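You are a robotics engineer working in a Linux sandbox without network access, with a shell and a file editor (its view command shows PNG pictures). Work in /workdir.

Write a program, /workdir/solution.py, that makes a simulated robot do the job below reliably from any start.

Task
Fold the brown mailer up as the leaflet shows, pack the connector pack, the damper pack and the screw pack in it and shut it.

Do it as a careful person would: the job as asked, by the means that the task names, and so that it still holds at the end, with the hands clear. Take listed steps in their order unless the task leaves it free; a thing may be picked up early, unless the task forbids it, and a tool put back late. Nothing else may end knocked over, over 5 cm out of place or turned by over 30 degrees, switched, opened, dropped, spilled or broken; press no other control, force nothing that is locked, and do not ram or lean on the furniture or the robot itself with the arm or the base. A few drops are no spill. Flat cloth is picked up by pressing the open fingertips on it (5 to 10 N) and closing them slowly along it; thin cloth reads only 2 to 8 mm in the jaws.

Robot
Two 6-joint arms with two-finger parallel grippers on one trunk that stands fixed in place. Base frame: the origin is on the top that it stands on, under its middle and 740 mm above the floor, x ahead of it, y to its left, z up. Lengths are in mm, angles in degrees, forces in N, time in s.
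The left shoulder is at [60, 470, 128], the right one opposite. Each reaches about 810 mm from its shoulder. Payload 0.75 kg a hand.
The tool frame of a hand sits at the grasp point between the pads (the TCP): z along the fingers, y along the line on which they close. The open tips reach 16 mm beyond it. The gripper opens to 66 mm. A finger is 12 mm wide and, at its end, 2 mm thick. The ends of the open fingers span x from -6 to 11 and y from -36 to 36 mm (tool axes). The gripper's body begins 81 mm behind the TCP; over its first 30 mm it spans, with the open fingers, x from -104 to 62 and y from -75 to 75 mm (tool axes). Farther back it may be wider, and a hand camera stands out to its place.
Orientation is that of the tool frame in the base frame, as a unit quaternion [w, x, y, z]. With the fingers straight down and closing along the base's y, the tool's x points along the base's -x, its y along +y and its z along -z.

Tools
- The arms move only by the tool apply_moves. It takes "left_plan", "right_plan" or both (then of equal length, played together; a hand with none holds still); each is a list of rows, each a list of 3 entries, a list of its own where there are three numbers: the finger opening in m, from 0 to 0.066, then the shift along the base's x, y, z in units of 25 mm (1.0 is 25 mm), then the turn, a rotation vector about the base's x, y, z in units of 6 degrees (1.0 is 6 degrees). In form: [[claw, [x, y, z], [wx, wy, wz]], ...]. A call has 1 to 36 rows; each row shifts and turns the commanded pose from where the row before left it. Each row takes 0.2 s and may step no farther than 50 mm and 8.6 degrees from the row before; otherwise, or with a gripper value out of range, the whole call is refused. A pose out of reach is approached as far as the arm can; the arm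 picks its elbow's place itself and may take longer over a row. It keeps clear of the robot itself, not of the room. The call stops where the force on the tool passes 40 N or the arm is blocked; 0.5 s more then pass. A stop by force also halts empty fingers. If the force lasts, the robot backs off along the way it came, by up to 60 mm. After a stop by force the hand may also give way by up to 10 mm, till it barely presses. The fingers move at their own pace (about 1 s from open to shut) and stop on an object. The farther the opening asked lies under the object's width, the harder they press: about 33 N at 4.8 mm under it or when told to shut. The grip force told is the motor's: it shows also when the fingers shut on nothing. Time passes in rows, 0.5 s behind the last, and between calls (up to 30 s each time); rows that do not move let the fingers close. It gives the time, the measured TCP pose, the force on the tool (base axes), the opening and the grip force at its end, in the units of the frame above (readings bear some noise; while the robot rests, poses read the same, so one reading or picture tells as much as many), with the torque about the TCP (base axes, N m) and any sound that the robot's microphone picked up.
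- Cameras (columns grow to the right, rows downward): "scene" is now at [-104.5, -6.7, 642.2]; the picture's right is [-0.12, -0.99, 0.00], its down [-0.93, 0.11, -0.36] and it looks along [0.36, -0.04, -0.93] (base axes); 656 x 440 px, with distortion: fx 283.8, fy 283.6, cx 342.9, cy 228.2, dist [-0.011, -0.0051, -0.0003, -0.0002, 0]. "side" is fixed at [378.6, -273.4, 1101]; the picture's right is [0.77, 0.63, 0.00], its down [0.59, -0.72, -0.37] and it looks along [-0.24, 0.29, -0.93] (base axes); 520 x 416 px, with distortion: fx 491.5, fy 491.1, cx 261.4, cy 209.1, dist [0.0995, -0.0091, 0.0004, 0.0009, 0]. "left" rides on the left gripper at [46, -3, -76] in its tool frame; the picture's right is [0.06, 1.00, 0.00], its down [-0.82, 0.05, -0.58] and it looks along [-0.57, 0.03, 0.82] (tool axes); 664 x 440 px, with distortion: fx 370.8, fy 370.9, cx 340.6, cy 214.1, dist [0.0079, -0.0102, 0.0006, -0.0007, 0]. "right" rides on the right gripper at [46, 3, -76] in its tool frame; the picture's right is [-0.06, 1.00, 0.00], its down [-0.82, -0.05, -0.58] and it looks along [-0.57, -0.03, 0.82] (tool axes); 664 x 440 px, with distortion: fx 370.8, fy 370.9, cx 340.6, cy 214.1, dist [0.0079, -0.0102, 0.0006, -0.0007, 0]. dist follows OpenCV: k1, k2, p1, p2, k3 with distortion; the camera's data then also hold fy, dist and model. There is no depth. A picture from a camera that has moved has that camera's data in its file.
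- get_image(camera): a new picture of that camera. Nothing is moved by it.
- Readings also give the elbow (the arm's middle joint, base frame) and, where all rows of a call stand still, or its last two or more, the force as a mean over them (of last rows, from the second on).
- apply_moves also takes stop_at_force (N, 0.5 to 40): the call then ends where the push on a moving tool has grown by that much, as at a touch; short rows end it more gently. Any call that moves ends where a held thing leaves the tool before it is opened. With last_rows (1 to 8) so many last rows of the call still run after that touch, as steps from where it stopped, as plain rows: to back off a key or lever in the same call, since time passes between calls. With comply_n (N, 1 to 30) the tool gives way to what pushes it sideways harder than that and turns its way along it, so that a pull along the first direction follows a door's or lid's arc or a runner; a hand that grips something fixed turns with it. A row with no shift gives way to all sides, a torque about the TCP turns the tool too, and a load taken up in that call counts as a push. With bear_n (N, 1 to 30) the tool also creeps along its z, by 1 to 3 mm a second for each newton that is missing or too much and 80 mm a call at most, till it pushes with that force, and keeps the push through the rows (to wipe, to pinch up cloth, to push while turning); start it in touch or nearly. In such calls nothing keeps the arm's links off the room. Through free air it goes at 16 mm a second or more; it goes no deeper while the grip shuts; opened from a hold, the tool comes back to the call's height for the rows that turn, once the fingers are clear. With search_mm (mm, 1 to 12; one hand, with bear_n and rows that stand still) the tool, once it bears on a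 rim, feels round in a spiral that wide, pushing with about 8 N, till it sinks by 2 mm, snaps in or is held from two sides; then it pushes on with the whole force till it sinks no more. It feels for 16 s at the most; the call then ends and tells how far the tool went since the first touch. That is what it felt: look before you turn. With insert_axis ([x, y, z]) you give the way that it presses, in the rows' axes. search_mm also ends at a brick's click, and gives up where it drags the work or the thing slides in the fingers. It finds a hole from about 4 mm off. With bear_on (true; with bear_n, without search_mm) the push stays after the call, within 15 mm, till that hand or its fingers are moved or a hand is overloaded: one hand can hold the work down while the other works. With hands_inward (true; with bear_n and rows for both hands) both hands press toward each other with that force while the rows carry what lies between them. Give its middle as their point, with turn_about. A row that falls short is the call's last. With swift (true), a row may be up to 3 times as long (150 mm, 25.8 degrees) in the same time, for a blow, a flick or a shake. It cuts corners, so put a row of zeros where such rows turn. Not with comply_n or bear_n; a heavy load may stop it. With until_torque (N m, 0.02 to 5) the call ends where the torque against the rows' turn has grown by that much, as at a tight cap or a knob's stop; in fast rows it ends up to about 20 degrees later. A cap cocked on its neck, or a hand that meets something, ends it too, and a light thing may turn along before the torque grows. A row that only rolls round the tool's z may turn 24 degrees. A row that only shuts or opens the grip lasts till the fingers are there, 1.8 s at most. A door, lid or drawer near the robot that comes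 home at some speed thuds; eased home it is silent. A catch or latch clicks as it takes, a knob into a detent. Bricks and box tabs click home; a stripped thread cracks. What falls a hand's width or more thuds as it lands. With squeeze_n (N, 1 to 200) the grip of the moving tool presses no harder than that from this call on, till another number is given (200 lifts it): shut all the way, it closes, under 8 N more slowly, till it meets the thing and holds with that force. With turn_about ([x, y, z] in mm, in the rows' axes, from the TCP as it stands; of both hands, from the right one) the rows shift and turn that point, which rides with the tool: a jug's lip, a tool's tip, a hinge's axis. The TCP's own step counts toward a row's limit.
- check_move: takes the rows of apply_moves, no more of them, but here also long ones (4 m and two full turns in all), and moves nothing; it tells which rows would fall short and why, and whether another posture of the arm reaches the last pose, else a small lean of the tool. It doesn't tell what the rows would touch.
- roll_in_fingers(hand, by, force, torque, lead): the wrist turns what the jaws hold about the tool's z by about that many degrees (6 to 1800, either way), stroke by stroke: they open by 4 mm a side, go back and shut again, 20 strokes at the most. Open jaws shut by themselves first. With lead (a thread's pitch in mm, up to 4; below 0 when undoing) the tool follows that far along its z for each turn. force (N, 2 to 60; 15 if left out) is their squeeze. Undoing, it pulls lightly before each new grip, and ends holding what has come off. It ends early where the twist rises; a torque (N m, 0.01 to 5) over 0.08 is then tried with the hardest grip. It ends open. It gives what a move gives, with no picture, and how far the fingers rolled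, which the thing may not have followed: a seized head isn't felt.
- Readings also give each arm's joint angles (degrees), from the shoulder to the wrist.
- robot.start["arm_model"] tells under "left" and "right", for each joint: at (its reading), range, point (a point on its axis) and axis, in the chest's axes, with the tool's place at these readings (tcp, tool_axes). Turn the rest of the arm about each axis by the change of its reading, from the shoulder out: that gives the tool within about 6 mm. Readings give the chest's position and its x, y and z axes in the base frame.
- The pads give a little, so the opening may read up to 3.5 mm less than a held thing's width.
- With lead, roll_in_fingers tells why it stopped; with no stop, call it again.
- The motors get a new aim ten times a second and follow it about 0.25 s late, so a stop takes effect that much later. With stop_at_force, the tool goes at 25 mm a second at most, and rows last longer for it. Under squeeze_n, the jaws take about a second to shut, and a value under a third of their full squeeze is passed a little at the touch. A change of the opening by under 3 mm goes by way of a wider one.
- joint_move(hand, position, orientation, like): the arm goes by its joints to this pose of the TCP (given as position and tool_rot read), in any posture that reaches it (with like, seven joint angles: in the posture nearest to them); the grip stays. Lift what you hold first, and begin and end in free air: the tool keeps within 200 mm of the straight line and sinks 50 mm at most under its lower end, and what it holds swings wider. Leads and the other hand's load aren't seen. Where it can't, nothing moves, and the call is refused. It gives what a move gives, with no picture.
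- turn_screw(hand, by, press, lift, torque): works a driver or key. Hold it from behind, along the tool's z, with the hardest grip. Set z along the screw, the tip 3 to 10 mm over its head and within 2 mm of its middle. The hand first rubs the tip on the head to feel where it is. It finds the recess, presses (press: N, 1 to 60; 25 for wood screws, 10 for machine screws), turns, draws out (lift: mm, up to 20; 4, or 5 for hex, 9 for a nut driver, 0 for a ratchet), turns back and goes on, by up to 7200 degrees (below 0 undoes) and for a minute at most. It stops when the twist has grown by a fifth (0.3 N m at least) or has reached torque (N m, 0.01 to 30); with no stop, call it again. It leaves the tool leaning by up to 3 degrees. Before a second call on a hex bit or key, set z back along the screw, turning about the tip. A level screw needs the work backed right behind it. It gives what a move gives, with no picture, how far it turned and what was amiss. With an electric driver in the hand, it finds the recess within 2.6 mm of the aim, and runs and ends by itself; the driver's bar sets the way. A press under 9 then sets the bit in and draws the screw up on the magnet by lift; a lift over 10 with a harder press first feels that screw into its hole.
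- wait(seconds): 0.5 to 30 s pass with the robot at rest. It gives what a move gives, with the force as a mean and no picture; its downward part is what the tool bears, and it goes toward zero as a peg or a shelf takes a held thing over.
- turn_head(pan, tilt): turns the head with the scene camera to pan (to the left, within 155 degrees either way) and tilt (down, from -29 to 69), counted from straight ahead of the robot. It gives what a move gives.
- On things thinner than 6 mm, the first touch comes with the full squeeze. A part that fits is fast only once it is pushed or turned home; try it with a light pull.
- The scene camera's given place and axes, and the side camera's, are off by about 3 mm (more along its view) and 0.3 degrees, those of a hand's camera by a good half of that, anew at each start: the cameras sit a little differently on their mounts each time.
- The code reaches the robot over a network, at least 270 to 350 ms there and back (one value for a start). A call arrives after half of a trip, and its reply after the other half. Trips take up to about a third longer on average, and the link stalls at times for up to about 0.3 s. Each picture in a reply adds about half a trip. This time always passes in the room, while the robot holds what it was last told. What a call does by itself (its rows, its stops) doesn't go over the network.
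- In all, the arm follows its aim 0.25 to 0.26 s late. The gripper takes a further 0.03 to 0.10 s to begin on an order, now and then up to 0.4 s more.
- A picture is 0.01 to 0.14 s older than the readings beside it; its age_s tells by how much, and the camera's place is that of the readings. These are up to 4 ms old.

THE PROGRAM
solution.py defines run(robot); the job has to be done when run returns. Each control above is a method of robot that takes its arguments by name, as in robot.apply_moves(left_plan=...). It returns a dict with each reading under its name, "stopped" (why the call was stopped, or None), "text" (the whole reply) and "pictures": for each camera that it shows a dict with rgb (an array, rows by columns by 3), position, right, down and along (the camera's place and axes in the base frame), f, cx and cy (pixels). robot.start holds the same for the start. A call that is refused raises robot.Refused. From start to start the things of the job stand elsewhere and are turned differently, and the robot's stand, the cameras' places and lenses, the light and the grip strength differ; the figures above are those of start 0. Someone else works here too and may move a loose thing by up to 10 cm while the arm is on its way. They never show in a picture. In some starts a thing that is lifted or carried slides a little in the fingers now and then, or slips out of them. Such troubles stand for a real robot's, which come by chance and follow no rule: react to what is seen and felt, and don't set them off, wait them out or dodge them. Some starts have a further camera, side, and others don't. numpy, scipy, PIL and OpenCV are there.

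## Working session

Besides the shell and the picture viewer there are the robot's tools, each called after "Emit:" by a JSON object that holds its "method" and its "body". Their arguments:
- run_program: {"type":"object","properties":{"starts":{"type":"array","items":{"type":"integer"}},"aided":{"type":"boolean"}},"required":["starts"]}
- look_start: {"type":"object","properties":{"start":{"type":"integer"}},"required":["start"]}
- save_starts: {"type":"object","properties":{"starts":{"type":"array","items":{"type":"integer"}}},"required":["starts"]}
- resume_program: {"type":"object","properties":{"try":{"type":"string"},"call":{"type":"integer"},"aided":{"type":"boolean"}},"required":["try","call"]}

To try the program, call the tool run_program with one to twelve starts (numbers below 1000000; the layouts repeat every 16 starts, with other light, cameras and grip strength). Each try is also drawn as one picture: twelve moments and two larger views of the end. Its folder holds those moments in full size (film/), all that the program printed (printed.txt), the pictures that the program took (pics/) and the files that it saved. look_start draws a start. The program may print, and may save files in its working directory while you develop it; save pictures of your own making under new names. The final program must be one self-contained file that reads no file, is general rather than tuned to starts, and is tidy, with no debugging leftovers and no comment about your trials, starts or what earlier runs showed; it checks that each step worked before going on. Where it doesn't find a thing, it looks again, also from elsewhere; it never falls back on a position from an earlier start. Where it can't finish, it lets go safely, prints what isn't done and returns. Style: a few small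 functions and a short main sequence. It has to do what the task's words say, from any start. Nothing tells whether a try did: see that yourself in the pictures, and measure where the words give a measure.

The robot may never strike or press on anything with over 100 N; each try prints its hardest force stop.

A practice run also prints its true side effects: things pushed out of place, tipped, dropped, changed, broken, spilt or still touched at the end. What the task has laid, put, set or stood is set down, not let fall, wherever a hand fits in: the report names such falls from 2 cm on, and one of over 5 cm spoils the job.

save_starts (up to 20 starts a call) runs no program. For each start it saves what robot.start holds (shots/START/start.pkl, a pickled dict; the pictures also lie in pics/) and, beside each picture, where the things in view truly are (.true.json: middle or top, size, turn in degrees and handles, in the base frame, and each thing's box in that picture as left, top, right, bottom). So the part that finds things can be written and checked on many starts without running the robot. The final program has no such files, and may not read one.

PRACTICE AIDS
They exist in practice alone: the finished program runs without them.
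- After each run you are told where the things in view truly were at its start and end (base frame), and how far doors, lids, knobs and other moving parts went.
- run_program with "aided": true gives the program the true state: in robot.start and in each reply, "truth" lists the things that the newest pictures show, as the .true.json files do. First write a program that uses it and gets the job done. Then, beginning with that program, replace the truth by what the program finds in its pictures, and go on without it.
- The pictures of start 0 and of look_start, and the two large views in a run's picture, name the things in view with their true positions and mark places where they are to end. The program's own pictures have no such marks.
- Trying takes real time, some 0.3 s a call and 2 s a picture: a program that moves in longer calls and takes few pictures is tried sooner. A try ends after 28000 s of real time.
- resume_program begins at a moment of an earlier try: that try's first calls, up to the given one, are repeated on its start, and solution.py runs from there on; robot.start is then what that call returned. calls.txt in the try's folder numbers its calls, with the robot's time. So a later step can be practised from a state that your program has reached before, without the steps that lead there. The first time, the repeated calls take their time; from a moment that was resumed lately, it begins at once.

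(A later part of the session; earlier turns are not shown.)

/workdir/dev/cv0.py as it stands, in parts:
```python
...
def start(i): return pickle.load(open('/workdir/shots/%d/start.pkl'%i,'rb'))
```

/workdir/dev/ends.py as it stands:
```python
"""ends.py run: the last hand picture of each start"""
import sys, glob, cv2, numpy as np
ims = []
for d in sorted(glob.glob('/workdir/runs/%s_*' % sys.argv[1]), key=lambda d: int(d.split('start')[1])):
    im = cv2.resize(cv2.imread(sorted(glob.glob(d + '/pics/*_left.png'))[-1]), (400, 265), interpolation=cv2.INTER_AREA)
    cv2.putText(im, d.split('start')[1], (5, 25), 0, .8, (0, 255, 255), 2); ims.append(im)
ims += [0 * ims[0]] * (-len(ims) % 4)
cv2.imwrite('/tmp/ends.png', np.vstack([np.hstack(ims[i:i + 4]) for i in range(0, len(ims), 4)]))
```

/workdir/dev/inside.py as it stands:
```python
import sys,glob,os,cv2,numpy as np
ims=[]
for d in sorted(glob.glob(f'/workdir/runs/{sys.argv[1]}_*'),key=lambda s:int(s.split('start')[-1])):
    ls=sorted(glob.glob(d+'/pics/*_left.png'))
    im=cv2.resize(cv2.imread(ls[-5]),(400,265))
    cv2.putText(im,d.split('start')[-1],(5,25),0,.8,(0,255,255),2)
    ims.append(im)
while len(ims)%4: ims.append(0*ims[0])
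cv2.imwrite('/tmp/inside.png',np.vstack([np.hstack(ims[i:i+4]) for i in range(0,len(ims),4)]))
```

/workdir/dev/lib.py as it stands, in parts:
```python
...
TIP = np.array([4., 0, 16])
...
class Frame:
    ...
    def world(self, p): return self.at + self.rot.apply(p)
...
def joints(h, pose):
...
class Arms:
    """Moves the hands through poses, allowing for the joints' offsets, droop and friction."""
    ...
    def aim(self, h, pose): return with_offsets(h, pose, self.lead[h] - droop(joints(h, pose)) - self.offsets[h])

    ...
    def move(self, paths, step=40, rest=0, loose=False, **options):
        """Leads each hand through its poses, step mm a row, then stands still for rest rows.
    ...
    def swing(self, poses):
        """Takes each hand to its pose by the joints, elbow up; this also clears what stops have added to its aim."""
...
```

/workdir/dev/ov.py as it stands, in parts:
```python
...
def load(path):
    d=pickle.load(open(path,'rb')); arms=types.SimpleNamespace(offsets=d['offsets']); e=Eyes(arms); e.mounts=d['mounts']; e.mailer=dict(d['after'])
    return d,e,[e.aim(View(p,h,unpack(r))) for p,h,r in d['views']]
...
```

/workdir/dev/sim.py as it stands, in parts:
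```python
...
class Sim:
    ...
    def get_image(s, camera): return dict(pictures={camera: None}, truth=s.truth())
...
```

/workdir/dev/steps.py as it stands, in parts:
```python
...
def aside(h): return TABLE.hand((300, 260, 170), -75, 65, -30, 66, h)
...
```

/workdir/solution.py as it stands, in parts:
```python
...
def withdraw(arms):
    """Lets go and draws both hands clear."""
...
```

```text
truly, parts that move: brown mailer left inner wall turns from 90 (shut) to 0 (open) degrees: 0 at the start, 0 to 108.4 on the way, 86.7 at the end; brown mailer left wall top turns from 90 (shut) to 0 (open) degrees: 0 at the start, 0 to 99 on the way, 92.7 at the end; brown mailer left outer wall turns from 90 (shut) to 0 (open) degrees: -0 at the start, -0 to 90.4 on the way, 89.6 at the end; brown mailer left front ear turns from 90 (shut) to 0 (open) degrees: -0 at the start, -0.8 to 161.5 on the way, 89.5 at the end; brown mailer left back ear turns from 90 (shut) to 0 (open) degrees: 0 at the start, -0.8 to 159 on the way, 89.5 at the end; brown mailer right front ear turns from 90 (shut) to 0 (open) degrees: -0 at the start, -0.7 to 163.2 on the way, 89.5 at the end; brown mailer left lid wing turns from 90 (shut) to 0 (open) degrees: 0 at the start, 0 to 90.8 on the way, 89 at the end; brown mailer right inner wall turns from 90 (shut) to 0 (open) degrees: 0 at the start, 0 to 107.9 on the way, 86.4 at the end
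The mailer is folded, packed and shut.

start 115: the program ran to its end; ended at 629 s after 354 calls; force stops 0; side effects: none; picture: runs/083_start115/film.png
truly, at the start (base frame, mm): brown mailer middle [179.0, -29.0, 2.0], turned 78.0 degrees; connector pack middle [126.0, 269.0, 28.0], turned 99.0 degrees; brown mailer inside top [175.0, -29.0, 3.0], turned 78.0 degrees; damper pack middle [204.0, 282.0, 23.0], turned 104.0 degrees; screw pack middle [48.0, 256.0, 22.0], turned 94.0 degrees; parts board middle [123.0, 268.0, 6.0], turned 100.0 degrees; brown mailer right inner wall middle [220.0, 166.0, 2.0], turned to 0.0 degrees (shut 90.0, open 0.0); brown mailer right wall top middle [212.0, 132.0, 2.0], turned to 0.0 degrees (shut 90.0, open 0.0); brown mailer right outer wall middle [205.0, 98.0, 2.0], turned to -0.0 degrees (shut 90.0, open 0.0); brown mailer right front ear middle [291.0, 71.0, 2.0], turned to -0.0 degrees (shut 90.0, open 0.0); brown mailer left front ear middle [241.0, -166.0, 2.0], turned to -0.0 degrees (shut 90.0, open 0.0); brown mailer right back ear middle [116.0, 108.0, 2.0], turned to 0.0 degrees (shut 90.0, open 0.0); brown mailer left inner wall middle [138.0, -224.0, 2.0], turned to 0.0 degrees (shut 90.0, open 0.0); brown mailer left wall top middle [145.0, -191.0, 2.0], turned to 0.0 degrees (shut 90.0, open 0.0); brown mailer left outer wall middle [152.0, -157.0, 2.0], turned to -0.0 degrees (shut 90.0, open 0.0); brown mailer right lid wing middle [25.0, 116.0, 2.0], turned to 0.0 degrees (shut 90.0, open 0.0)
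truly, at the end (base frame, mm): brown mailer middle [111.0, -14.0, 2.0], turned 90.0 degrees; connector pack middle [109.0, -62.0, 19.0], turned -180.0 degrees; brown mailer inside top [107.0, -14.0, 3.0], turned 90.0 degrees; damper pack middle [108.0, -18.0, 14.0], turned 178.0 degrees; screw pack middle [112.0, 35.0, 13.0], turned 178.0 degrees; brown mailer left wall top middle [111.0, -109.0, 64.0], turned to 93.0 degrees (shut 90.0, open 0.0); brown mailer left front ear middle [145.0, -109.0, 33.0], turned to 89.5 degrees (shut 90.0, open 0.0); brown mailer right wall top middle [111.0, 81.0, 64.0], turned to 92.2 degrees (shut 90.0, open 0.0); brown mailer left outer wall middle [111.0, -112.0, 33.0], turned to 89.6 degrees (shut 90.0, open 0.0); brown mailer left lid wing middle [109.0, -101.0, 39.0], turned to 89.0 degrees (shut 90.0, open 0.0); brown mailer left inner wall middle [111.0, -105.0, 33.0], turned to 86.4 degrees (shut 90.0, open 0.0); parts board middle [123.0, 269.0, 6.0], turned 100.0 degrees; brown mailer right front ear middle [146.0, 81.0, 33.0], turned to 89.5 degrees (shut 90.0, open 0.0); brown mailer right outer wall middle [111.0, 85.0, 33.0], turned to 89.6 degrees (shut 90.0, open 0.0); brown mailer left back ear middle [78.0, -109.0, 32.0], turned to 89.5 degrees (shut 90.0, open 0.0); brown mailer right lid wing middle [110.0, 74.0, 39.0], turned to 89.0 degrees (shut 90.0, open 0.0)
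truly, parts that move: brown mailer right inner wall turns from 90 (shut) to 0 (open) degrees: 0 at the start, 0 to 109.8 on the way, 87.1 at the end; brown mailer right wall top turns from 90 (shut) to 0 (open) degrees: 0 at the start, 0 to 98.9 on the way, 92.2 at the end; brown mailer right outer wall turns from 90 (shut) to 0 (open) degrees: -0 at the start, -0.5 to 90.5 on the way, 89.6 at the end; brown mailer right front ear turns from 90 (shut) to 0 (open) degrees: -0 at the start, -0.8 to 162.4 on the way, 89.5 at the end; brown mailer left front ear turns from 90 (shut) to 0 (open) degrees: -0 at the start, -0.9 to 162.1 on the way, 89.5 at the end; brown mailer right back ear turns from 90 (shut) to 0 (open) degrees: 0 at the start, -1 to 142.5 on the way, 89.5 at the end; brown mailer left inner wall turns from 90 (shut) to 0 (open) degrees: 0 at the start, 0 to 107.4 on the way, 86.4 at the end; brown mailer left wall top turns from 90 (shut) to 0 (open) degrees: 0 at the start, 0 to 99 on the way, 93 at the end
The mailer is folded, packed and shut.

start 116: the program ran to its end; ended at 635 s after 353 calls; force stops 0; side effects: none; picture: runs/083_start116/film.png
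truly, at the start (base frame, mm): brown mailer middle [181.0, -98.0, 2.0], turned 110.0 degrees; connector pack middle [136.0, 288.0, 28.0], turned 95.0 degrees; brown mailer inside top [178.0, -99.0, 3.0], turned 110.0 degrees; damper pack middle [215.0, 297.0, 23.0], turned 100.0 degrees; screw pack middle [57.0, 279.0, 22.0], turned 90.0 degrees; brown mailer front wall middle [266.0, -67.0, 2.0], turned to 0.0 degrees (shut 90.0, open 0.0); brown mailer right front ear middle [224.0, 46.0, 2.0], turned to -0.0 degrees (shut 90.0, open 0.0); brown mailer right outer wall middle [137.0, 24.0, 2.0], turned to -0.0 degrees (shut 90.0, open 0.0); brown mailer right wall top middle [125.0, 57.0, 2.0], turned to 0.0 degrees (shut 90.0, open 0.0); brown mailer left front ear middle [307.0, -181.0, 2.0], turned to -0.0 degrees (shut 90.0, open 0.0); brown mailer right inner wall middle [113.0, 89.0, 2.0], turned to 0.0 degrees (shut 90.0, open 0.0); brown mailer left outer wall middle [226.0, -220.0, 2.0], turned to -0.0 degrees (shut 90.0, open 0.0); brown mailer back wall middle [96.0, -129.0, 2.0], turned to -0.0 degrees (shut 90.0, open 0.0); brown mailer right back ear middle [56.0, -14.0, 2.0], turned to 0.0 degrees (shut 90.0, open 0.0); brown mailer left wall top middle [238.0, -253.0, 2.0], turned to 0.0 degrees (shut 90.0, open 0.0); brown mailer left back ear middle [139.0, -242.0, 2.0], turned to 0.0 degrees (shut 90.0, open 0.0)
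truly, at the end (base frame, mm): brown mailer middle [113.0, -15.0, 2.0], turned 90.0 degrees; connector pack middle [109.0, -61.0, 19.0], turned -179.0 degrees; brown mailer inside top [109.0, -15.0, 3.0], turned 90.0 degrees; damper pack middle [107.0, -13.0, 14.0], turned 177.0 degrees; screw pack middle [110.0, 36.0, 13.0], turned 179.0 degrees; brown mailer left wall top middle [113.0, -111.0, 64.0], turned to 92.2 degrees (shut 90.0, open 0.0); brown mailer right wall top middle [114.0, 80.0, 64.0], turned to 92.0 degrees (shut 90.0, open 0.0); brown mailer left front ear middle [147.0, -111.0, 33.0], turned to 89.5 degrees (shut 90.0, open 0.0); brown mailer left outer wall middle [113.0, -114.0, 33.0], turned to 89.6 degrees (shut 90.0, open 0.0); brown mailer left lid wing middle [112.0, -103.0, 39.0], turned to 89.0 degrees (shut 90.0, open 0.0); brown mailer left inner wall middle [113.0, -107.0, 33.0], turned to 87.2 degrees (shut 90.0, open 0.0); parts board middle [133.0, 288.0, 6.0], turned 96.0 degrees; brown mailer right front ear middle [149.0, 80.0, 33.0], turned to 89.5 degrees (shut 90.0, open 0.0); brown mailer right outer wall middle [114.0, 83.0, 33.0], turned to 89.6 degrees (shut 90.0, open 0.0); brown mailer left back ear middle [80.0, -110.0, 31.0], turned to 89.5 degrees (shut 90.0, open 0.0); brown mailer right lid wing middle [113.0, 72.0, 39.0], turned to 89.0 degrees (shut 90.0, open 0.0)
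truly, parts that move: brown mailer front wall turns from 90 (shut) to 0 (open) degrees: 0 at the start, 0 to 97.8 on the way, 86.5 at the end; brown mailer right front ear turns from 90 (shut) to 0 (open) degrees: -0 at the start, -0.3 to 163.5 on the way, 89.5 at the end; brown mailer right outer wall turns from 90 (shut) to 0 (open) degrees: -0 at the start, -0.3 to 90.5 on the way, 89.6 at the end; brown mailer right wall top turns from 90 (shut) to 0 (open) degrees: 0 at the start, 0 to 99.2 on the way, 92 at the end; brown mailer left front ear turns from 90 (shut) to 0 (open) degrees: -0 at the start, -0.7 to 162.2 on the way, 89.5 at the end; brown mailer right inner wall turns from 90 (shut) to 0 (open) degrees: 0 at the start, 0 to 109.6 on the way, 87.3 at the end; brown mailer left outer wall turns from 90 (shut) to 0 (open) degrees: -0 at the start, -0 to 90.4 on the way, 89.6 at the end; brown mailer back wall turns from 90 (shut) to 0 (open) degrees: -0 at the start, -0.1 to 135.7 on the way, 90.6 at the end
The mailer is folded, packed and shut.

start 117: the program ran to its end; ended at 649 s after 356 calls; force stops 0; side effects: none; picture: runs/083_start117/film.png
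truly, at the start (base frame, mm): brown mailer middle [152.0, -108.0, 2.0], turned 70.0 degrees; connector pack middle [135.0, 282.0, 28.0], turned 85.0 degrees; brown mailer inside top [148.0, -107.0, 3.0], turned 70.0 degrees; damper pack middle [214.0, 277.0, 23.0], turned 90.0 degrees; screw pack middle [56.0, 288.0, 22.0], turned 80.0 degrees; brown mailer right front ear middle [278.0, -25.0, 2.0], turned to -0.0 degrees (shut 90.0, open 0.0); brown mailer right wall top middle [209.0, 47.0, 2.0], turned to 0.0 degrees (shut 90.0, open 0.0); brown mailer right outer wall middle [197.0, 14.0, 2.0], turned to -0.0 degrees (shut 90.0, open 0.0); brown mailer right inner wall middle [221.0, 79.0, 2.0], turned to 0.0 degrees (shut 90.0, open 0.0); brown mailer front wall middle [237.0, -139.0, 2.0], turned to 0.0 degrees (shut 90.0, open 0.0); brown mailer right back ear middle [110.0, 36.0, 2.0], turned to 0.0 degrees (shut 90.0, open 0.0); brown mailer back wall middle [67.0, -77.0, 2.0], turned to -0.0 degrees (shut 90.0, open 0.0); parts board middle [132.0, 282.0, 6.0], turned 86.0 degrees; brown mailer left front ear middle [194.0, -253.0, 2.0], turned to -0.0 degrees (shut 90.0, open 0.0); brown mailer right lid wing middle [21.0, 58.0, 2.0], turned to 0.0 degrees (shut 90.0, open 0.0); brown mailer left outer wall middle [107.0, -230.0, 2.0], turned to -0.0 degrees (shut 90.0, open 0.0)
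truly, at the end (base frame, mm): brown mailer middle [114.0, -16.0, 2.0], turned 88.0 degrees; connector pack middle [110.0, -62.0, 19.0], turned 179.0 degrees; brown mailer inside top [110.0, -16.0, 3.0], turned 88.0 degrees; damper pack middle [112.0, -11.0, 14.0], turned 177.0 degrees; screw pack middle [113.0, 37.0, 13.0], turned 177.0 degrees; brown mailer left wall top middle [112.0, -111.0, 64.0], turned to 92.8 degrees (shut 90.0, open 0.0); brown mailer left front ear middle [146.0, -112.0, 33.0], turned to 89.5 degrees (shut 90.0, open 0.0); brown mailer right wall top middle [117.0, 79.0, 64.0], turned to 91.9 degrees (shut 90.0, open 0.0); brown mailer left outer wall middle [112.0, -114.0, 33.0], turned to 89.6 degrees (shut 90.0, open 0.0); brown mailer left lid wing middle [110.0, -103.0, 39.0], turned to 89.0 degrees (shut 90.0, open 0.0); parts board middle [132.0, 282.0, 6.0], turned 86.0 degrees; brown mailer left inner wall middle [112.0, -107.0, 33.0], turned to 86.6 degrees (shut 90.0, open 0.0); brown mailer right front ear middle [151.0, 78.0, 33.0], turned to 89.5 degrees (shut 90.0, open 0.0); brown mailer right outer wall middle [117.0, 83.0, 33.0], turned to 89.6 degrees (shut 90.0, open 0.0); brown mailer right lid wing middle [114.0, 72.0, 39.0], turned to 89.0 degrees (shut 90.0, open 0.0); brown mailer left back ear middle [79.0, -110.0, 32.0], turned to 89.5 degrees (shut 90.0, open 0.0)
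truly, parts that move: brown mailer right front ear turns from 90 (shut) to 0 (open) degrees: -0 at the start, -0.5 to 163.4 on the way, 89.5 at the end; brown mailer right wall top turns from 90 (shut) to 0 (open) degrees: 0 at the start, 0 to 99.3 on the way, 91.9 at the end; brown mailer right outer wall turns from 90 (shut) to 0 (open) degrees: -0 at the start, -0.4 to 90.4 on the way, 89.6 at the end; brown mailer right inner wall turns from 90 (shut) to 0 (open) degrees: 0 at the start, 0 to 103.6 on the way, 87.5 at the end; brown mailer front wall turns from 90 (shut) to 0 (open) degrees: 0 at the start, 0 to 98 on the way, 86.7 at the end; brown mailer right back ear turns from 90 (shut) to 0 (open) degrees: 0 at the start, -3.2 to 144.5 on the way, 89.5 at the end; brown mailer back wall turns from 90 (shut) to 0 (open) degrees: -0 at the start, -0.1 to 136.2 on the way, 89.4 at the end; brown mailer left front ear turns from 90 (shut) to 0 (open) degrees: -0 at the start, -0.6 to 162.3 on the way, 89.5 at the end
The mailer is folded, packed and shut.
```

```bash
cd /workdir && python dev/ends.py 083; python dev/inside.py 083; head -20 runs/083_start89/calls.txt; echo; head -6 runs/083_start108/calls.txt; for d in runs/08[23]_*; do echo -n "$d: "; head -3 $d/calls.txt | tr '\n' ';'; echo; done; ls shots | tr '\n' ' '
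```

```text
1 1.6 s joint_move
2 4.8 s joint_move
3 6.6 s apply_moves
4 7.9 s apply_moves
5 9.6 s apply_moves
6 10.8 s apply_moves
7 12.5 s apply_moves
8 13.8 s apply_moves
9 14.9 s apply_moves
10 16.1 s apply_moves
11 19.2 s apply_moves
12 20.3 s joint_move
13 21.4 s joint_move
14 22.5 s joint_move
15 23.6 s joint_move
16 25.0 s apply_moves
17 26.5 s turn_head
18 26.9 s get_image
19 27.7 s get_image
20 29.1 s get_image

1 1.8 s joint_move
2 3.4 s joint_move
3 4.7 s apply_moves
4 6.1 s turn_head
5 6.5 s get_image
6 7.2 s get_image
runs/082_start100: 1 1.6 s joint_move;2 3.2 s joint_move;3 4.5 s apply_moves;
runs/082_start101: 1 1.5 s joint_move;2 3.1 s joint_move;3 4.4 s apply_moves;
runs/082_start102: 1 1.6 s joint_move;2 4.7 s joint_move;3 6.1 s apply_moves;
runs/082_start103: 1 1.7 s joint_move;2 3.3 s joint_move;3 4.5 s apply_moves;
runs/082_start104: 1 1.9 s joint_move;2 3.7 s joint_move;3 5.0 s apply_moves;
runs/082_start105: 1 1.5 s joint_move;2 3.1 s joint_move;3 4.3 s apply_moves;
runs/082_start106: 1 1.9 s joint_move;2 3.5 s joint_move;3 4.8 s apply_moves;
runs/082_start107: 1 1.9 s joint_move;2 4.8 s joint_move;3 6.1 s apply_moves;
runs/082_start96: 1 1.6 s joint_move;2 3.2 s joint_move;3 4.5 s apply_moves;
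runs/082_start97: 1 1.6 s joint_move;2 3.3 s joint_move;3 4.5 s apply_moves;
runs/082_start98: 1 1.8 s joint_move;2 3.4 s joint_move;3 4.6 s apply_moves;
runs/082_start99: 1 1.6 s joint_move;2 3.2 s joint_move;3 4.5 s apply_moves;
runs/083_start108: 1 1.8 s joint_move;2 3.4 s joint_move;3 4.7 s apply_moves;
runs/083_start109: 1 1.7 s joint_move;2 4.6 s joint_move;3 5.9 s apply_moves;
runs/083_start110: 1 1.8 s joint_move;2 3.3 s joint_move;3 4.6 s apply_moves;
runs/083_start111: 1 1.6 s joint_move;2 4.4 s joint_move;3 5.7 s apply_moves;
runs/083_start112: 1 1.6 s joint_move;2 3.3 s joint_move;3 4.5 s apply_moves;
runs/083_start113: 1 1.5 s joint_move;2 3.2 s joint_move;3 4.5 s apply_moves;
runs/083_start114: 1 1.8 s joint_move;2 3.4 s joint_move;3 4.7 s apply_moves;
runs/083_start115: 1 1.5 s joint_move;2 3.1 s joint_move;3 4.3 s apply_moves;
runs/083_start116: 1 1.6 s joint_move;2 4.4 s joint_move;3 5.6 s apply_moves;
runs/083_start117: 1 1.6 s joint_move;2 4.7 s joint_move;3 6.0 s apply_moves;
runs/083_start84: 1 1.6 s joint_move;2 4.7 s joint_move;3 6.0 s apply_moves;
runs/083_start89: 1 1.6 s joint_move;2 4.8 s joint_move;3 6.6 s apply_moves;
0 1 10 11 12 13 14 15 2 3 4 5 6 7 8 89 9 
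```

View /tmp/ends.png

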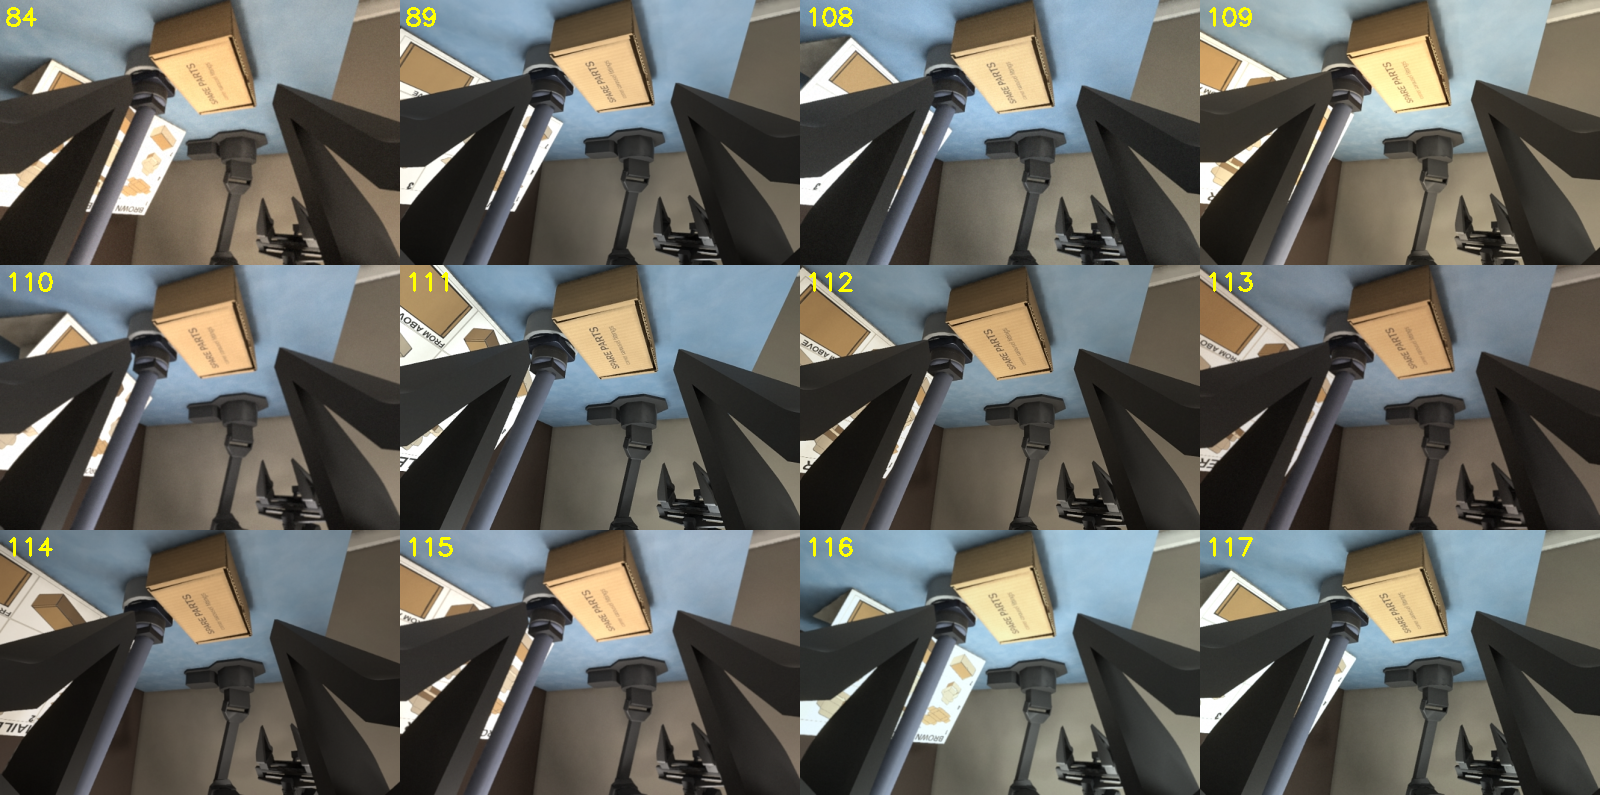

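View /tmp/inside.png

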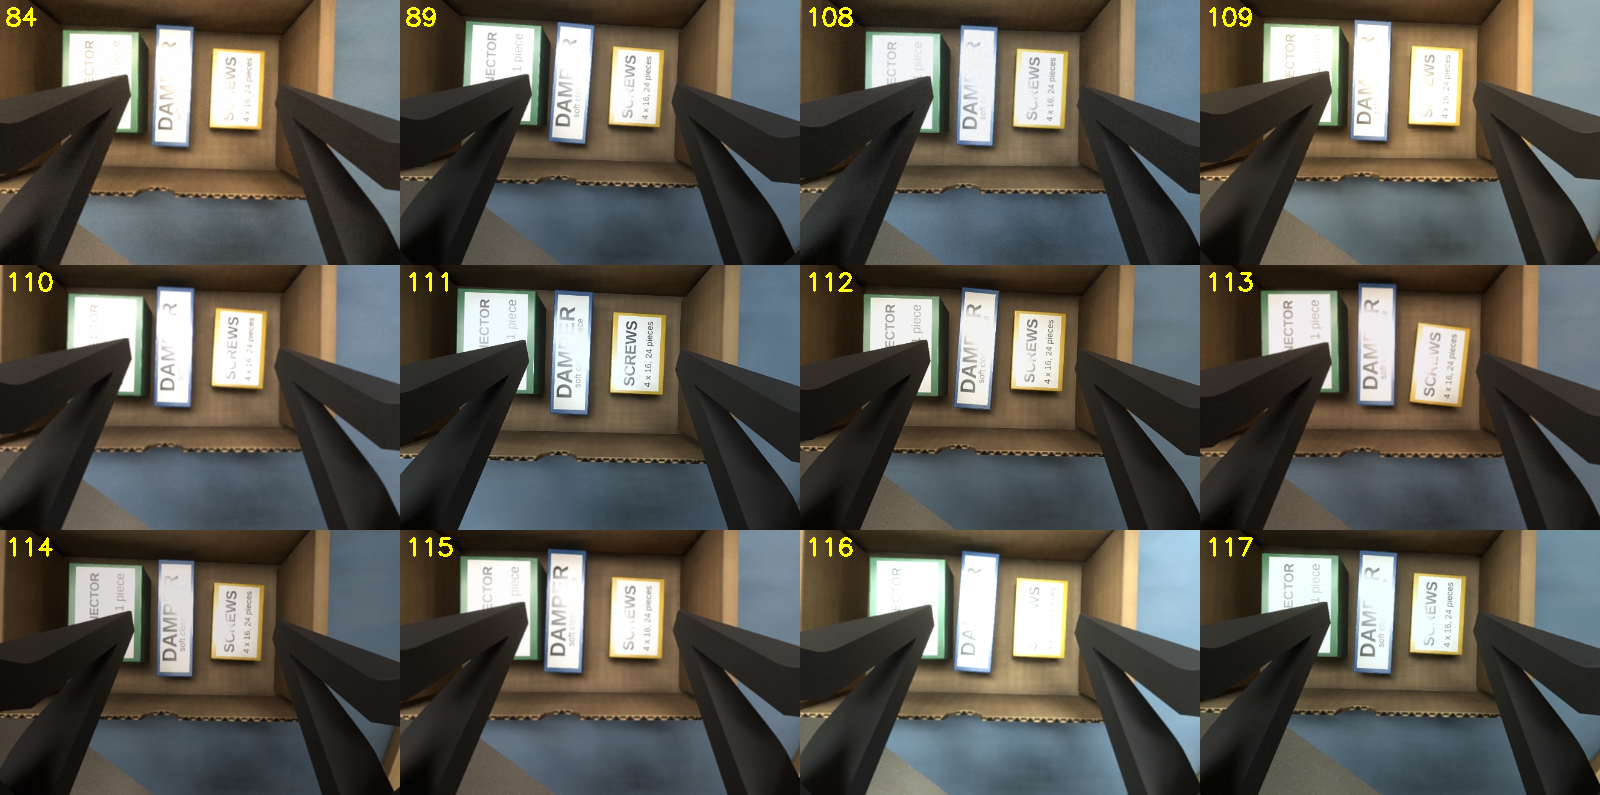

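```bash
cd /workdir && cp solution.py dev/final_083.py && cp dev/lib.py dev/lib13.py && cp dev/steps.py dev/steps13.py && cp dev/vis.py dev/vis13.py && cmp solution.py runs/083_start117/solution.py && cat >> solution.py <<'E'


def run(robot):
    arms = Arms(robot)
    def show(tag):
        n = arms.now
        print(tag, '| stopped:', n.get('stopped'), '|', n['text'][:200].replace('\n', ' '))
        print('   ', n['right_position'], n['right_joint angles'], n['right_elbow'], n['right_wrist_force'])
    show('start')
    print('want', joints(R, arms.aim(R, aside(R))).round(1), arms.aim(R, aside(R)).world(-TIP).round(1))
    arms.swing({R: aside(R)})
    show('swing')
    robot.get_image(camera='scene')
    try:
        arms.move({R: aside(R)}, rest=1)
    except Trouble as t:
        print(t)
    show('move')
    arms.swing({R: aside(R)})
    show('swing2')
E
```

```text
(no output)
```

Emit:
{"method": "resume_program", "body": {"try": "083_start89", "call": 1}}

```text
start 89: the program ran to its end; ended at 11 s after 4 calls; force stops 0; side effects: none; picture: runs/084_start89/film.png
truly, at the start (base frame, mm): brown mailer middle [175.0, -96.0, 2.0], turned 64.0 degrees; connector pack middle [141.0, 306.0, 28.0], turned 81.0 degrees; brown mailer inside top [171.0, -94.0, 3.0], turned 64.0 degrees; damper pack middle [219.0, 295.0, 23.0], turned 86.0 degrees; screw pack middle [63.0, 317.0, 22.0], turned 76.0 degrees; brown mailer right front ear middle [308.0, -26.0, 2.0], turned to -0.0 degrees (shut 90.0, open 0.0); brown mailer right wall top middle [247.0, 52.0, 2.0], turned to 0.0 degrees (shut 90.0, open 0.0); brown mailer right outer wall middle [232.0, 21.0, 2.0], turned to -0.0 degrees (shut 90.0, open 0.0); brown mailer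 right inner wall middle [262.0, 83.0, 2.0], turned to 0.0 degrees (shut 90.0, open 0.0); brown mailer right back ear middle [148.0, 52.0, 2.0], turned to 0.0 degrees (shut 90.0, open 0.0); brown mailer front wall middle [256.0, -136.0, 2.0], turned to 0.0 degrees (shut 90.0, open 0.0); brown mailer back wall middle [93.0, -56.0, 2.0], turned to -0.0 degrees (shut 90.0, open 0.0); brown mailer right lid wing middle [61.0, 82.0, 2.0], turned to 0.0 degrees (shut 90.0, open 0.0); brown mailer left front ear middle [202.0, -244.0, 2.0], turned to -0.0 degrees (shut 90.0, open 0.0); brown mailer lid middle [14.0, -17.0, 2.0], turned to -0.0 degrees (shut 90.0, open 0.0); parts board middle [138.0, 306.0, 6.0], turned 82.0 degrees
truly, at the end (base frame, mm): brown mailer middle [175.0, -96.0, 2.0], turned 64.0 degrees; connector pack middle [141.0, 306.0, 28.0], turned 81.0 degrees; brown mailer inside top [171.0, -94.0, 3.0], turned 64.0 degrees; damper pack middle [219.0, 295.0, 23.0], turned 86.0 degrees; screw pack middle [63.0, 317.0, 22.0], turned 76.0 degrees; parts board middle [138.0, 306.0, 6.0], turned 82.0 degrees; brown mailer right inner wall middle [262.0, 83.0, 2.0], turned to 0.0 degrees (shut 90.0, open 0.0); brown mailer right wall top middle [247.0, 52.0, 2.0], turned to 0.0 degrees (shut 90.0, open 0.0); brown mailer right outer wall middle [232.0, 21.0, 2.0], turned to -0.0 degrees (shut 90.0, open 0.0); brown mailer right back ear middle [148.0, 52.0, 2.0], turned to 0.0 degrees (shut 90.0, open 0.0); brown mailer right front ear middle [308.0, -26.0, 2.0], turned to -0.0 degrees (shut 90.0, open 0.0); brown mailer front wall middle [256.0, -136.0, 2.0], turned to 0.0 degrees (shut 90.0, open 0.0); brown mailer right lid wing middle [61.0, 82.0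, 2.0], turned to 0.0 degrees (shut 90.0, open 0.0); brown mailer left front ear middle [202.0, -244.0, 2.0], turned to -0.0 degrees (shut 90.0, open 0.0); brown mailer back wall middle [93.0, -56.0, 2.0], turned to -0.0 degrees (shut 90.0, open 0.0); brown mailer left outer wall middle [118.0, -213.0, 2.0], turned to -0.0 degrees (shut 90.0, open 0.0)
truly, parts that move: brown mailer right front ear turns from 90 (shut) to 0 (open) degrees: -0 at the start, -0 to -0 on the way, -0 at the end; brown mailer right wall top turns from 90 (shut) to 0 (open) degrees: 0 at the start, 0 to 0 on the way, 0 at the end; brown mailer right outer wall turns from 90 (shut) to 0 (open) degrees: -0 at the start, -0 to -0 on the way, -0 at the end; brown mailer right inner wall turns from 90 (shut) to 0 (open) degrees: 0 at the start, 0 to 0 on the way, 0 at the end; brown mailer right back ear turns from 90 (shut) to 0 (open) degrees: 0 at the start, 0 to 0 on the way, 0 at the end; brown mailer front wall turns from 90 (shut) to 0 (open) degrees: 0 at the start, 0 to 0 on the way, 0 at the end; brown mailer back wall turns from 90 (shut) to 0 (open) degrees: -0 at the start, -0 to -0 on the way, -0 at the end; brown mailer right lid wing turns from 90 (shut) to 0 (open) degrees: 0 at the start, 0 to 0 on the way, 0 at the end
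start | stopped: None | clock: 1.6 left_position: [302.6, 264.9, 185.8] left_tool_rot: [0.13, 0.373, 0.903, -0.171] left_wrist_force: [1.7, -0.3, 1.5] left_wrist_torque: [0.09, 0.04, -0.05] left_finger_gap: 66.0 left_finger_
    [287.1, 14.9, 206.6] [64.9, 52.1, 0.0, 9.9, 0.1, 118.7, 64.5] [176.1, -223.0, 265.2] [0.4, -0.7, 1.8]
want [ 29.6 -19.5 120.9  20.3  61.  -22.6] [ 302.2 -262.9  191.6]
swing | stopped: None | clock: 4.8 left_position: [302.6, 264.7, 185.6] left_tool_rot: [0.13, 0.373, 0.903, -0.172] left_wrist_force: [1.3, -0.6, 0.2] left_wrist_torque: [0.02, 0.03, -0.04] left_finger_gap: 66.0 left_finger_
    [434.9, -123.7, 252.8] [37.0, 51.8, 0.0, 1.5, 18.6, 126.9, 4.9] [278.1, -306.0, 267.0] [-0.3, -0.2, 0.1]
stopped in row 2 (right hand): the arm was blocked; the commanded pose is now the measured one
move | stopped: stopped in row 2 (right hand): the arm was blocked; the commanded pose is now the measured one | clock: 7.2 left_position: [302.5, 264.9, 185.5] left_tool_rot: [0.13, 0.372, 0.903, -0.171] left_wrist_force: [-1.0, 1.3, -0.7] left_mean force: [1.17, -0.58, 0.56] left_wrist_torque: [-0.06, 0.01, 0.
    [435.0, -123.6, 250.9] [37.0, 51.8, 0.0, 2.0, 18.6, 126.7, 4.9] [278.1, -306.0, 267.0] [-2.3, -1.4, -2.4]
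swing2 | stopped: None | clock: 10.5 left_position: [302.6, 264.8, 185.7] left_tool_rot: [0.13, 0.373, 0.902, -0.172] left_wrist_force: [-1.2, 0.9, -0.8] left_wrist_torque: [-0.05, -0.03, 0.01] left_finger_gap: 66.0 left_fing
    [437.1, -139.2, 282.8] [34.1, 48.6, 0.0, 1.9, 22.9, 126.7, 3.0] [279.0, -321.8, 282.0] [1.9, 1.2, 0.0]
```

```bash
cd /workdir && cp dev/final_083.py solution.py && cat >> solution.py <<'E'


def run(robot):
    arms = Arms(robot)
    print([j['range'] for j in robot.start['arm_model']['right']['joints']] if 'arm_model' in robot.start and 'joints' in robot.start['arm_model']['right'] else '')
    for name in ('apply_moves', 'joint_move'):
        def wrap(f=getattr(robot, name), name=name):
            def g(**k):
                n = f(**k)
                print(name, str(n['stopped'])[:60], 'OOR' * ('out of reach' in n['text']), n['right_position'], n['right_joint angles'])
                return n
            return g
        setattr(robot, name, wrap())
    arms.swing({R: aside(R)})
    try:
        arms.move({R: aside(R)}, rest=1)
    except Trouble as t:
        withdraw(arms)
E
```

```text
(no output)
```

Emit:
{"method": "resume_program", "body": {"try": "083_start89", "call": 1}}

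```text
start 89: the program ran to its end; ended at 23 s after 12 calls; force stops 0; side effects: none; picture: runs/085_start89/film.png
truly, at the start (base frame, mm): brown mailer middle [175.0, -96.0, 2.0], turned 64.0 degrees; connector pack middle [141.0, 306.0, 28.0], turned 81.0 degrees; brown mailer inside top [171.0, -94.0, 3.0], turned 64.0 degrees; damper pack middle [219.0, 295.0, 23.0], turned 86.0 degrees; screw pack middle [63.0, 317.0, 22.0], turned 76.0 degrees; brown mailer right front ear middle [308.0, -26.0, 2.0], turned to -0.0 degrees (shut 90.0, open 0.0); brown mailer right wall top middle [247.0, 52.0, 2.0], turned to 0.0 degrees (shut 90.0, open 0.0); brown mailer right outer wall middle [232.0, 21.0, 2.0], turned to -0.0 degrees (shut 90.0, open 0.0); brown mailer right inner wall middle [262.0, 83.0, 2.0], turned to 0.0 degrees (shut 90.0, open 0.0); brown mailer right back ear middle [148.0, 52.0, 2.0], turned to 0.0 degrees (shut 90.0, open 0.0); brown mailer front wall middle [256.0, -136.0, 2.0], turned to 0.0 degrees (shut 90.0, open 0.0); brown mailer back wall middle [93.0, -56.0, 2.0], turned to -0.0 degrees (shut 90.0, open 0.0); brown mailer right lid wing middle [61.0, 82.0, 2.0], turned to 0.0 degrees (shut 90.0, open 0.0); brown mailer left front ear middle [202.0, -244.0, 2.0], turned to -0.0 degrees (shut 90.0, open 0.0); brown mailer lid middle [14.0, -17.0, 2.0], turned to -0.0 degrees (shut 90.0, open 0.0); parts board middle [138.0, 306.0, 6.0], turned 82.0 degrees
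truly, at the end (base frame, mm): brown mailer middle [175.0, -96.0, 2.0], turned 64.0 degrees; connector pack middle [141.0, 306.0, 28.0], turned 81.0 degrees; brown mailer inside top [171.0, -94.0, 3.0], turned 64.0 degrees; damper pack middle [219.0, 295.0, 23.0], turned 86.0 degrees; screw pack middle [63.0, 317.0, 22.0], turned 76.0 degrees; parts board middle [138.0, 306.0, 6.0], turned 82.0 degrees; brown mailer right inner wall middle [262.0, 83.0, 2.0], turned to 0.0 degrees (shut 90.0, open 0.0); brown mailer right wall top middle [247.0, 52.0, 2.0], turned to 0.0 degrees (shut 90.0, open 0.0); brown mailer right front ear middle [308.0, -26.0, 2.0], turned to -0.0 degrees (shut 90.0, open 0.0); brown mailer right outer wall middle [232.0, 21.0, 2.0], turned to -0.0 degrees (shut 90.0, open 0.0); brown mailer right back ear middle [148.0, 52.0, 2.0], turned to 0.0 degrees (shut 90.0, open 0.0); brown mailer front wall middle [256.0, -136.0, 2.0], turned to 0.0 degrees (shut 90.0, open 0.0); brown mailer right lid wing middle [61.0, 82.0, 2.0], turned to 0.0 degrees (shut 90.0, open 0.0); brown mailer left front ear middle [202.0, -244.0, 2.0], turned to -0.0 degrees (shut 90.0, open 0.0); brown mailer left outer wall middle [118.0, -213.0, 2.0], turned to -0.0 degrees (shut 90.0, open 0.0); brown mailer back wall middle [93.0, -56.0, 2.0], turned to -0.0 degrees (shut 90.0, open 0.0)
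truly, parts that move: brown mailer right front ear turns from 90 (shut) to 0 (open) degrees: -0 at the start, -0 to -0 on the way, -0 at the end; brown mailer right wall top turns from 90 (shut) to 0 (open) degrees: 0 at the start, 0 to 0 on the way, 0 at the end; brown mailer right outer wall turns from 90 (shut) to 0 (open) degrees: -0 at the start, -0 to -0 on the way, -0 at the end; brown mailer right inner wall turns from 90 (shut) to 0 (open) degrees: 0 at the start, 0 to 0 on the way, 0 at the end; brown mailer right back ear turns from 90 (shut) to 0 (open) degrees: 0 at the start, 0 to 0 on the way, 0 at the end; brown mailer front wall turns from 90 (shut) to 0 (open) degrees: 0 at the start, 0 to 0 on the way, 0 at the end; brown mailer back wall turns from 90 (shut) to 0 (open) degrees: -0 at the start, -0 to -0 on the way, -0 at the end; brown mailer right lid wing turns from 90 (shut) to 0 (open) degrees: 0 at the start, 0 to 0 on the way, 0 at the end

joint_move None  [434.9, -123.7, 252.8] [37.0, 51.8, 0.0, 1.5, 18.6, 126.9, 4.9]
apply_moves stopped in row 2 (right hand): the arm was blocked; the comm  [435.1, -123.6, 250.9] [37.0, 51.8, 0.0, 2.0, 18.6, 126.7, 4.9]
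apply_moves None  [435.1, -123.6, 250.8] [37.0, 51.7, 0.0, 2.1, 18.6, 126.7, 4.9]
apply_moves None  [435.1, -123.5, 250.6] [37.0, 51.7, 0.0, 2.2, 18.6, 126.6, 4.9]
apply_moves None  [435.1, -123.5, 250.6] [37.0, 51.7, 0.0, 2.2, 18.6, 126.6, 4.9]
apply_moves None  [435.1, -123.5, 250.6] [37.0, 51.7, 0.0, 2.3, 18.6, 126.6, 4.9]
apply_moves None  [435.1, -123.5, 250.6] [37.0, 51.7, 0.0, 2.3, 18.6, 126.6, 4.9]
apply_moves None OOR [435.8, -122.6, 249.0] [37.0, 48.8, 0.0, 8.8, 18.0, 123.8, 3.7]
apply_moves None OOR [433.2, -126.5, 262.3] [36.9, 48.5, 0.0, 6.3, 18.1, 125.2, 4.0]
apply_moves stopped in row 12 (right hand): the arm was blocked; the com  [435.4, -126.3, 259.9] [36.6, 50.3, 0.0, 3.1, 18.9, 126.2, 4.4]
joint_move None  [435.4, -126.3, 259.9] [36.6, 50.3, 0.0, 3.2, 18.9, 126.2, 4.4]
joint_move None  [434.9, -127.0, 264.6] [36.6, 49.5, 0.0, 3.6, 18.6, 125.8, 4.2]
```

Emit:
{"method": "save_starts", "body": {"starts": [1001,1017,1033,1049,1065,1081,1097,1113,1129,1145,1002,1003,1004,1005,1006,1007,1008,1009,1010,1011]}}

```text
shots/1001: start.pkl, pics/000_scene.true.json, pics/000_right.true.json, pics/000_left.true.json, pics/000_side.true.json
shots/1017: start.pkl, pics/000_scene.true.json, pics/000_right.true.json, pics/000_left.true.json, pics/000_side.true.json
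shots/1033: start.pkl, pics/000_scene.true.json, pics/000_right.true.json, pics/000_left.true.json, pics/000_side.true.json
shots/1049: start.pkl, pics/000_scene.true.json, pics/000_right.true.json, pics/000_left.true.json, pics/000_side.true.json
shots/1065: start.pkl, pics/000_scene.true.json, pics/000_right.true.json, pics/000_left.true.json, pics/000_side.true.json
shots/1081: start.pkl, pics/000_scene.true.json, pics/000_right.true.json, pics/000_left.true.json, pics/000_side.true.json
shots/1097: start.pkl, pics/000_scene.true.json, pics/000_right.true.json, pics/000_left.true.json, pics/000_side.true.json
shots/1113: start.pkl, pics/000_scene.true.json, pics/000_right.true.json, pics/000_left.true.json, pics/000_side.true.json
shots/1129: start.pkl, pics/000_scene.true.json, pics/000_right.true.json, pics/000_left.true.json, pics/000_side.true.json
shots/1145: start.pkl, pics/000_scene.true.json, pics/000_right.true.json, pics/000_left.true.json, pics/000_side.true.json
shots/1002: start.pkl, pics/000_scene.true.json, pics/000_right.true.json, pics/000_left.true.json, pics/000_side.true.json
shots/1003: start.pkl, pics/000_scene.true.json, pics/000_right.true.json, pics/000_left.true.json, pics/000_side.true.json
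shots/1004: start.pkl, pics/000_scene.true.json, pics/000_right.true.json, pics/000_left.true.json, pics/000_side.true.json
shots/1005: start.pkl, pics/000_scene.true.json, pics/000_right.true.json, pics/000_left.true.json, pics/000_side.true.json
shots/1006: start.pkl, pics/000_scene.true.json, pics/000_right.true.json, pics/000_left.true.json, pics/000_side.true.json
shots/1007: start.pkl, pics/000_scene.true.json, pics/000_right.true.json, pics/000_left.true.json, pics/000_side.true.json
shots/1008: start.pkl, pics/000_scene.true.json, pics/000_right.true.json, pics/000_left.true.json, pics/000_side.true.json
shots/1009: start.pkl, pics/000_scene.true.json, pics/000_right.true.json, pics/000_left.true.json, pics/000_side.true.json
shots/1010: start.pkl, pics/000_scene.true.json, pics/000_right.true.json, pics/000_left.true.json, pics/000_side.true.json
shots/1011: start.pkl, pics/000_scene.true.json, pics/000_right.true.json, pics/000_left.true.json, pics/000_side.true.json
```

```bash
cd /workdir && cp dev/final_083.py solution.py && python - <<'E'
import pickle,glob
for d in sorted(glob.glob('shots/*'),key=lambda s:int(s.split('/')[1])):
    s=pickle.load(open(d+'/start.pkl','rb'))
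    print(d[6:], int(d[6:])%16, s['right_position'], s['right_joint angles'], '| L', s['left_position'], s['left_joint angles'][3])
s=pickle.load(open('shots/89/start.pkl','rb'))
print(s['arm_model']['right'])
E
```

```text
0 0 [395.6, -469.0, 203.3] [0.1, -3.8, 0.0, 99.2, 0.1, 85.4, -0.2] | L [315.6, 483.4, 230.8] 109.1
1 1 [395.0, -470.0, 203.5] [0.0, -3.8, 0.0, 99.2, 0.0, 85.5, -0.2] | L [273.8, 316.0, 332.4] 85.2
2 2 [395.7, -470.2, 203.4] [0.1, -3.7, 0.0, 99.1, -0.1, 85.4, 0.0] | L [353.0, 378.9, 315.8] 81.3
3 3 [395.0, -470.6, 203.0] [0.0, -3.8, 0.0, 99.2, -0.1, 85.5, -0.2] | L [311.0, 372.7, 272.8] 98.5
4 4 [395.7, -470.2, 203.4] [0.0, -3.8, 0.0, 99.1, -0.1, 85.4, -0.2] | L [372.2, 407.5, 311.1] 80.1
5 5 [395.6, -470.2, 203.4] [0.0, -3.8, 0.0, 99.1, -0.1, 85.4, -0.2] | L [308.1, 413.9, 318.5] 90.4
6 6 [395.4, -470.1, 203.6] [0.0, -3.8, 0.0, 99.2, -0.1, 85.5, 0.0] | L [311.0, 424.4, 251.6] 105.2
7 7 [395.5, -470.5, 203.2] [0.0, -3.8, 0.0, 99.2, -0.2, 85.4, -0.2] | L [291.4, 378.6, 331.0] 88.1
8 8 [395.8, -470.3, 203.6] [0.0, -3.8, 0.0, 99.1, 0.0, 85.4, -0.2] | L [269.3, 320.6, 333.0] 86.1
9 9 [395.2, -470.8, 203.2] [-0.1, -3.7, 0.0, 99.2, -0.1, 85.5, -0.2] | L [294.9, 335.3, 282.9] 96.0
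10 10 [395.3, -468.9, 203.5] [0.1, -3.8, 0.0, 99.2, 0.1, 85.4, 0.1] | L [350.8, 373.6, 305.6] 84.0
11 11 [395.5, -469.9, 203.3] [0.1, -3.8, 0.0, 99.2, -0.1, 85.5, -0.2] | L [298.7, 395.0, 286.5] 98.6
12 12 [395.1, -470.7, 203.3] [0.0, -3.8, 0.0, 99.2, -0.1, 85.5, 0.2] | L [316.8, 349.2, 229.0] 104.6
13 13 [395.4, -470.0, 203.5] [0.0, -3.8, 0.0, 99.1, -0.1, 85.5, 0.1] | L [366.1, 434.5, 256.0] 94.8
14 14 [288.7, 14.1, 204.7] [64.7, 49.6, 0.0, 15.4, 0.1, 116.1, 64.5] | L [332.9, 415.9, 254.6] 100.7
15 15 [395.4, -469.6, 203.3] [0.1, -3.8, 0.0, 99.2, -0.1, 85.5, 0.1] | L [332.5, 454.7, 328.0] 84.8
89 9 [287.3, 15.3, 203.8] [64.9, 52.4, 0.0, 9.8, 0.1, 118.8, 64.5] | L [319.2, 481.4, 234.2] 108.0
1001 9 [395.3, -471.0, 203.0] [-0.1, -3.8, 0.0, 99.2, -0.1, 85.5, -0.2] | L [314.6, 425.3, 231.2] 108.7
1002 10 [395.5, -468.9, 203.3] [0.1, -3.8, 0.0, 99.2, 0.1, 85.4, 0.1] | L [295.8, 355.8, 253.3] 103.7
1003 11 [395.6, -469.7, 203.4] [0.1, -3.8, 0.0, 99.2, -0.1, 85.5, -0.2] | L [273.3, 381.3, 297.8] 99.0
1004 12 [395.3, -470.7, 203.2] [0.0, -3.8, 0.0, 99.2, -0.1, 85.5, 0.2] | L [349.7, 457.6, 301.5] 88.2
1005 13 [288.6, 13.8, 205.1] [64.7, 49.7, 0.0, 15.0, 0.1, 116.3, 64.5] | L [338.5, 401.0, 321.5] 83.7
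1006 14 [288.4, -0.3, 204.4] [64.0, 39.9, 0.0, 33.7, 0.1, 107.4, 63.8] | L [313.3, 398.0, 237.4] 106.6
1007 15 [395.4, -469.8, 203.3] [0.1, -3.8, 0.0, 99.2, -0.1, 85.5, 0.1] | L [317.5, 431.1, 317.1] 89.8
1008 0 [395.7, -469.2, 203.3] [0.1, -3.8, 0.0, 99.2, 0.1, 85.4, -0.2] | L [328.9, 456.0, 261.3] 100.8
1009 1 [395.3, -470.0, 203.3] [0.0, -3.8, 0.0, 99.2, 0.0, 85.5, -0.2] | L [282.3, 349.3, 300.9] 94.8
1010 2 [288.8, 8.9, 204.7] [64.5, 44.6, 0.0, 25.0, 0.1, 111.5, 64.2] | L [343.3, 465.8, 241.8] 102.3
1011 3 [395.1, -470.5, 203.0] [0.0, -3.8, 0.0, 99.2, -0.1, 85.5, -0.2] | L [308.0, 376.6, 281.9] 97.2
1017 9 [395.4, -470.9, 203.1] [-0.1, -3.7, 0.0, 99.2, -0.1, 85.5, -0.2] | L [356.0, 456.7, 237.7] 100.8
1033 9 [288.0, 1.8, 204.4] [64.2, 40.7, 0.0, 32.4, 0.1, 108.0, 63.8] | L [302.5, 340.8, 265.8] 99.0
1049 9 [395.5, -471.0, 203.2] [-0.1, -3.7, 0.0, 99.2, -0.1, 85.5, -0.2] | L [316.3, 327.3, 307.1] 86.3
1065 9 [395.2, -470.9, 203.3] [-0.1, -3.8, 0.0, 99.2, -0.1, 85.5, -0.2] | L [272.2, 399.1, 278.0] 104.4
1081 9 [395.3, -471.1, 203.0] [-0.1, -3.8, 0.0, 99.2, -0.1, 85.5, -0.2] | L [297.6, 405.0, 281.4] 100.4
1097 9 [395.3, -471.0, 203.1] [-0.1, -3.7, 0.0, 99.2, -0.1, 85.5, -0.2] | L [321.5, 462.9, 280.4] 98.1
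1113 9 [395.4, -471.1, 203.3] [-0.1, -3.7, 0.0, 99.2, -0.1, 85.5, -0.2] | L [269.3, 389.3, 292.1] 101.2
1129 9 [395.6, -470.9, 203.0] [-0.1, -3.8, 0.0, 99.2, -0.1, 85.5, -0.2] | L [317.3, 447.8, 253.6] 104.3
1145 9 [395.3, -470.9, 203.1] [-0.1, -3.7, 0.0, 99.2, -0.1, 85.5, -0.2] | L [371.1, 436.7, 302.4] 83.5
{'at': [64.86, 52.43, 0.0, 9.77, 0.13, 118.76, 64.51], 'range': [[-175.0, 175.0], [-104.0, 70.0], [0.0, 0.0], [2.0, 178.0], [-175.0, 175.0], [-105.0, 126.0], [-175.0, 175.0]], 'point': [[60.0, -470.0, -48.0], [60.0, -470.0, 0.0], [60.0, -470.0, 0.0], [176.5, -221.9, 135.7], [251.6, -61.7, 229.0], [289.2, 18.4, 275.6], [288.3, 16.9, 170.9]], 'axis': [[0.0, 0.0, 1.0], [-0.9052, 0.4249, 0.0], [0.0, 0.0, 0.0], [-0.9052, 0.4249, 0.0], [0.3759, 0.8008, 0.4663], [-0.9057, 0.4239, 0.002], [-0.0089, -0.0144, -0.9999]], 'slides': [False, False, False, False, False, False, False], 'tcp': [287.5, 15.5, 75.9], 'tool_axes': [[-0.9999, -0.0062, 0.0082], [-0.0063, 0.9999, -0.0144], [-0.0082, -0.0144, -0.9999]]}
```

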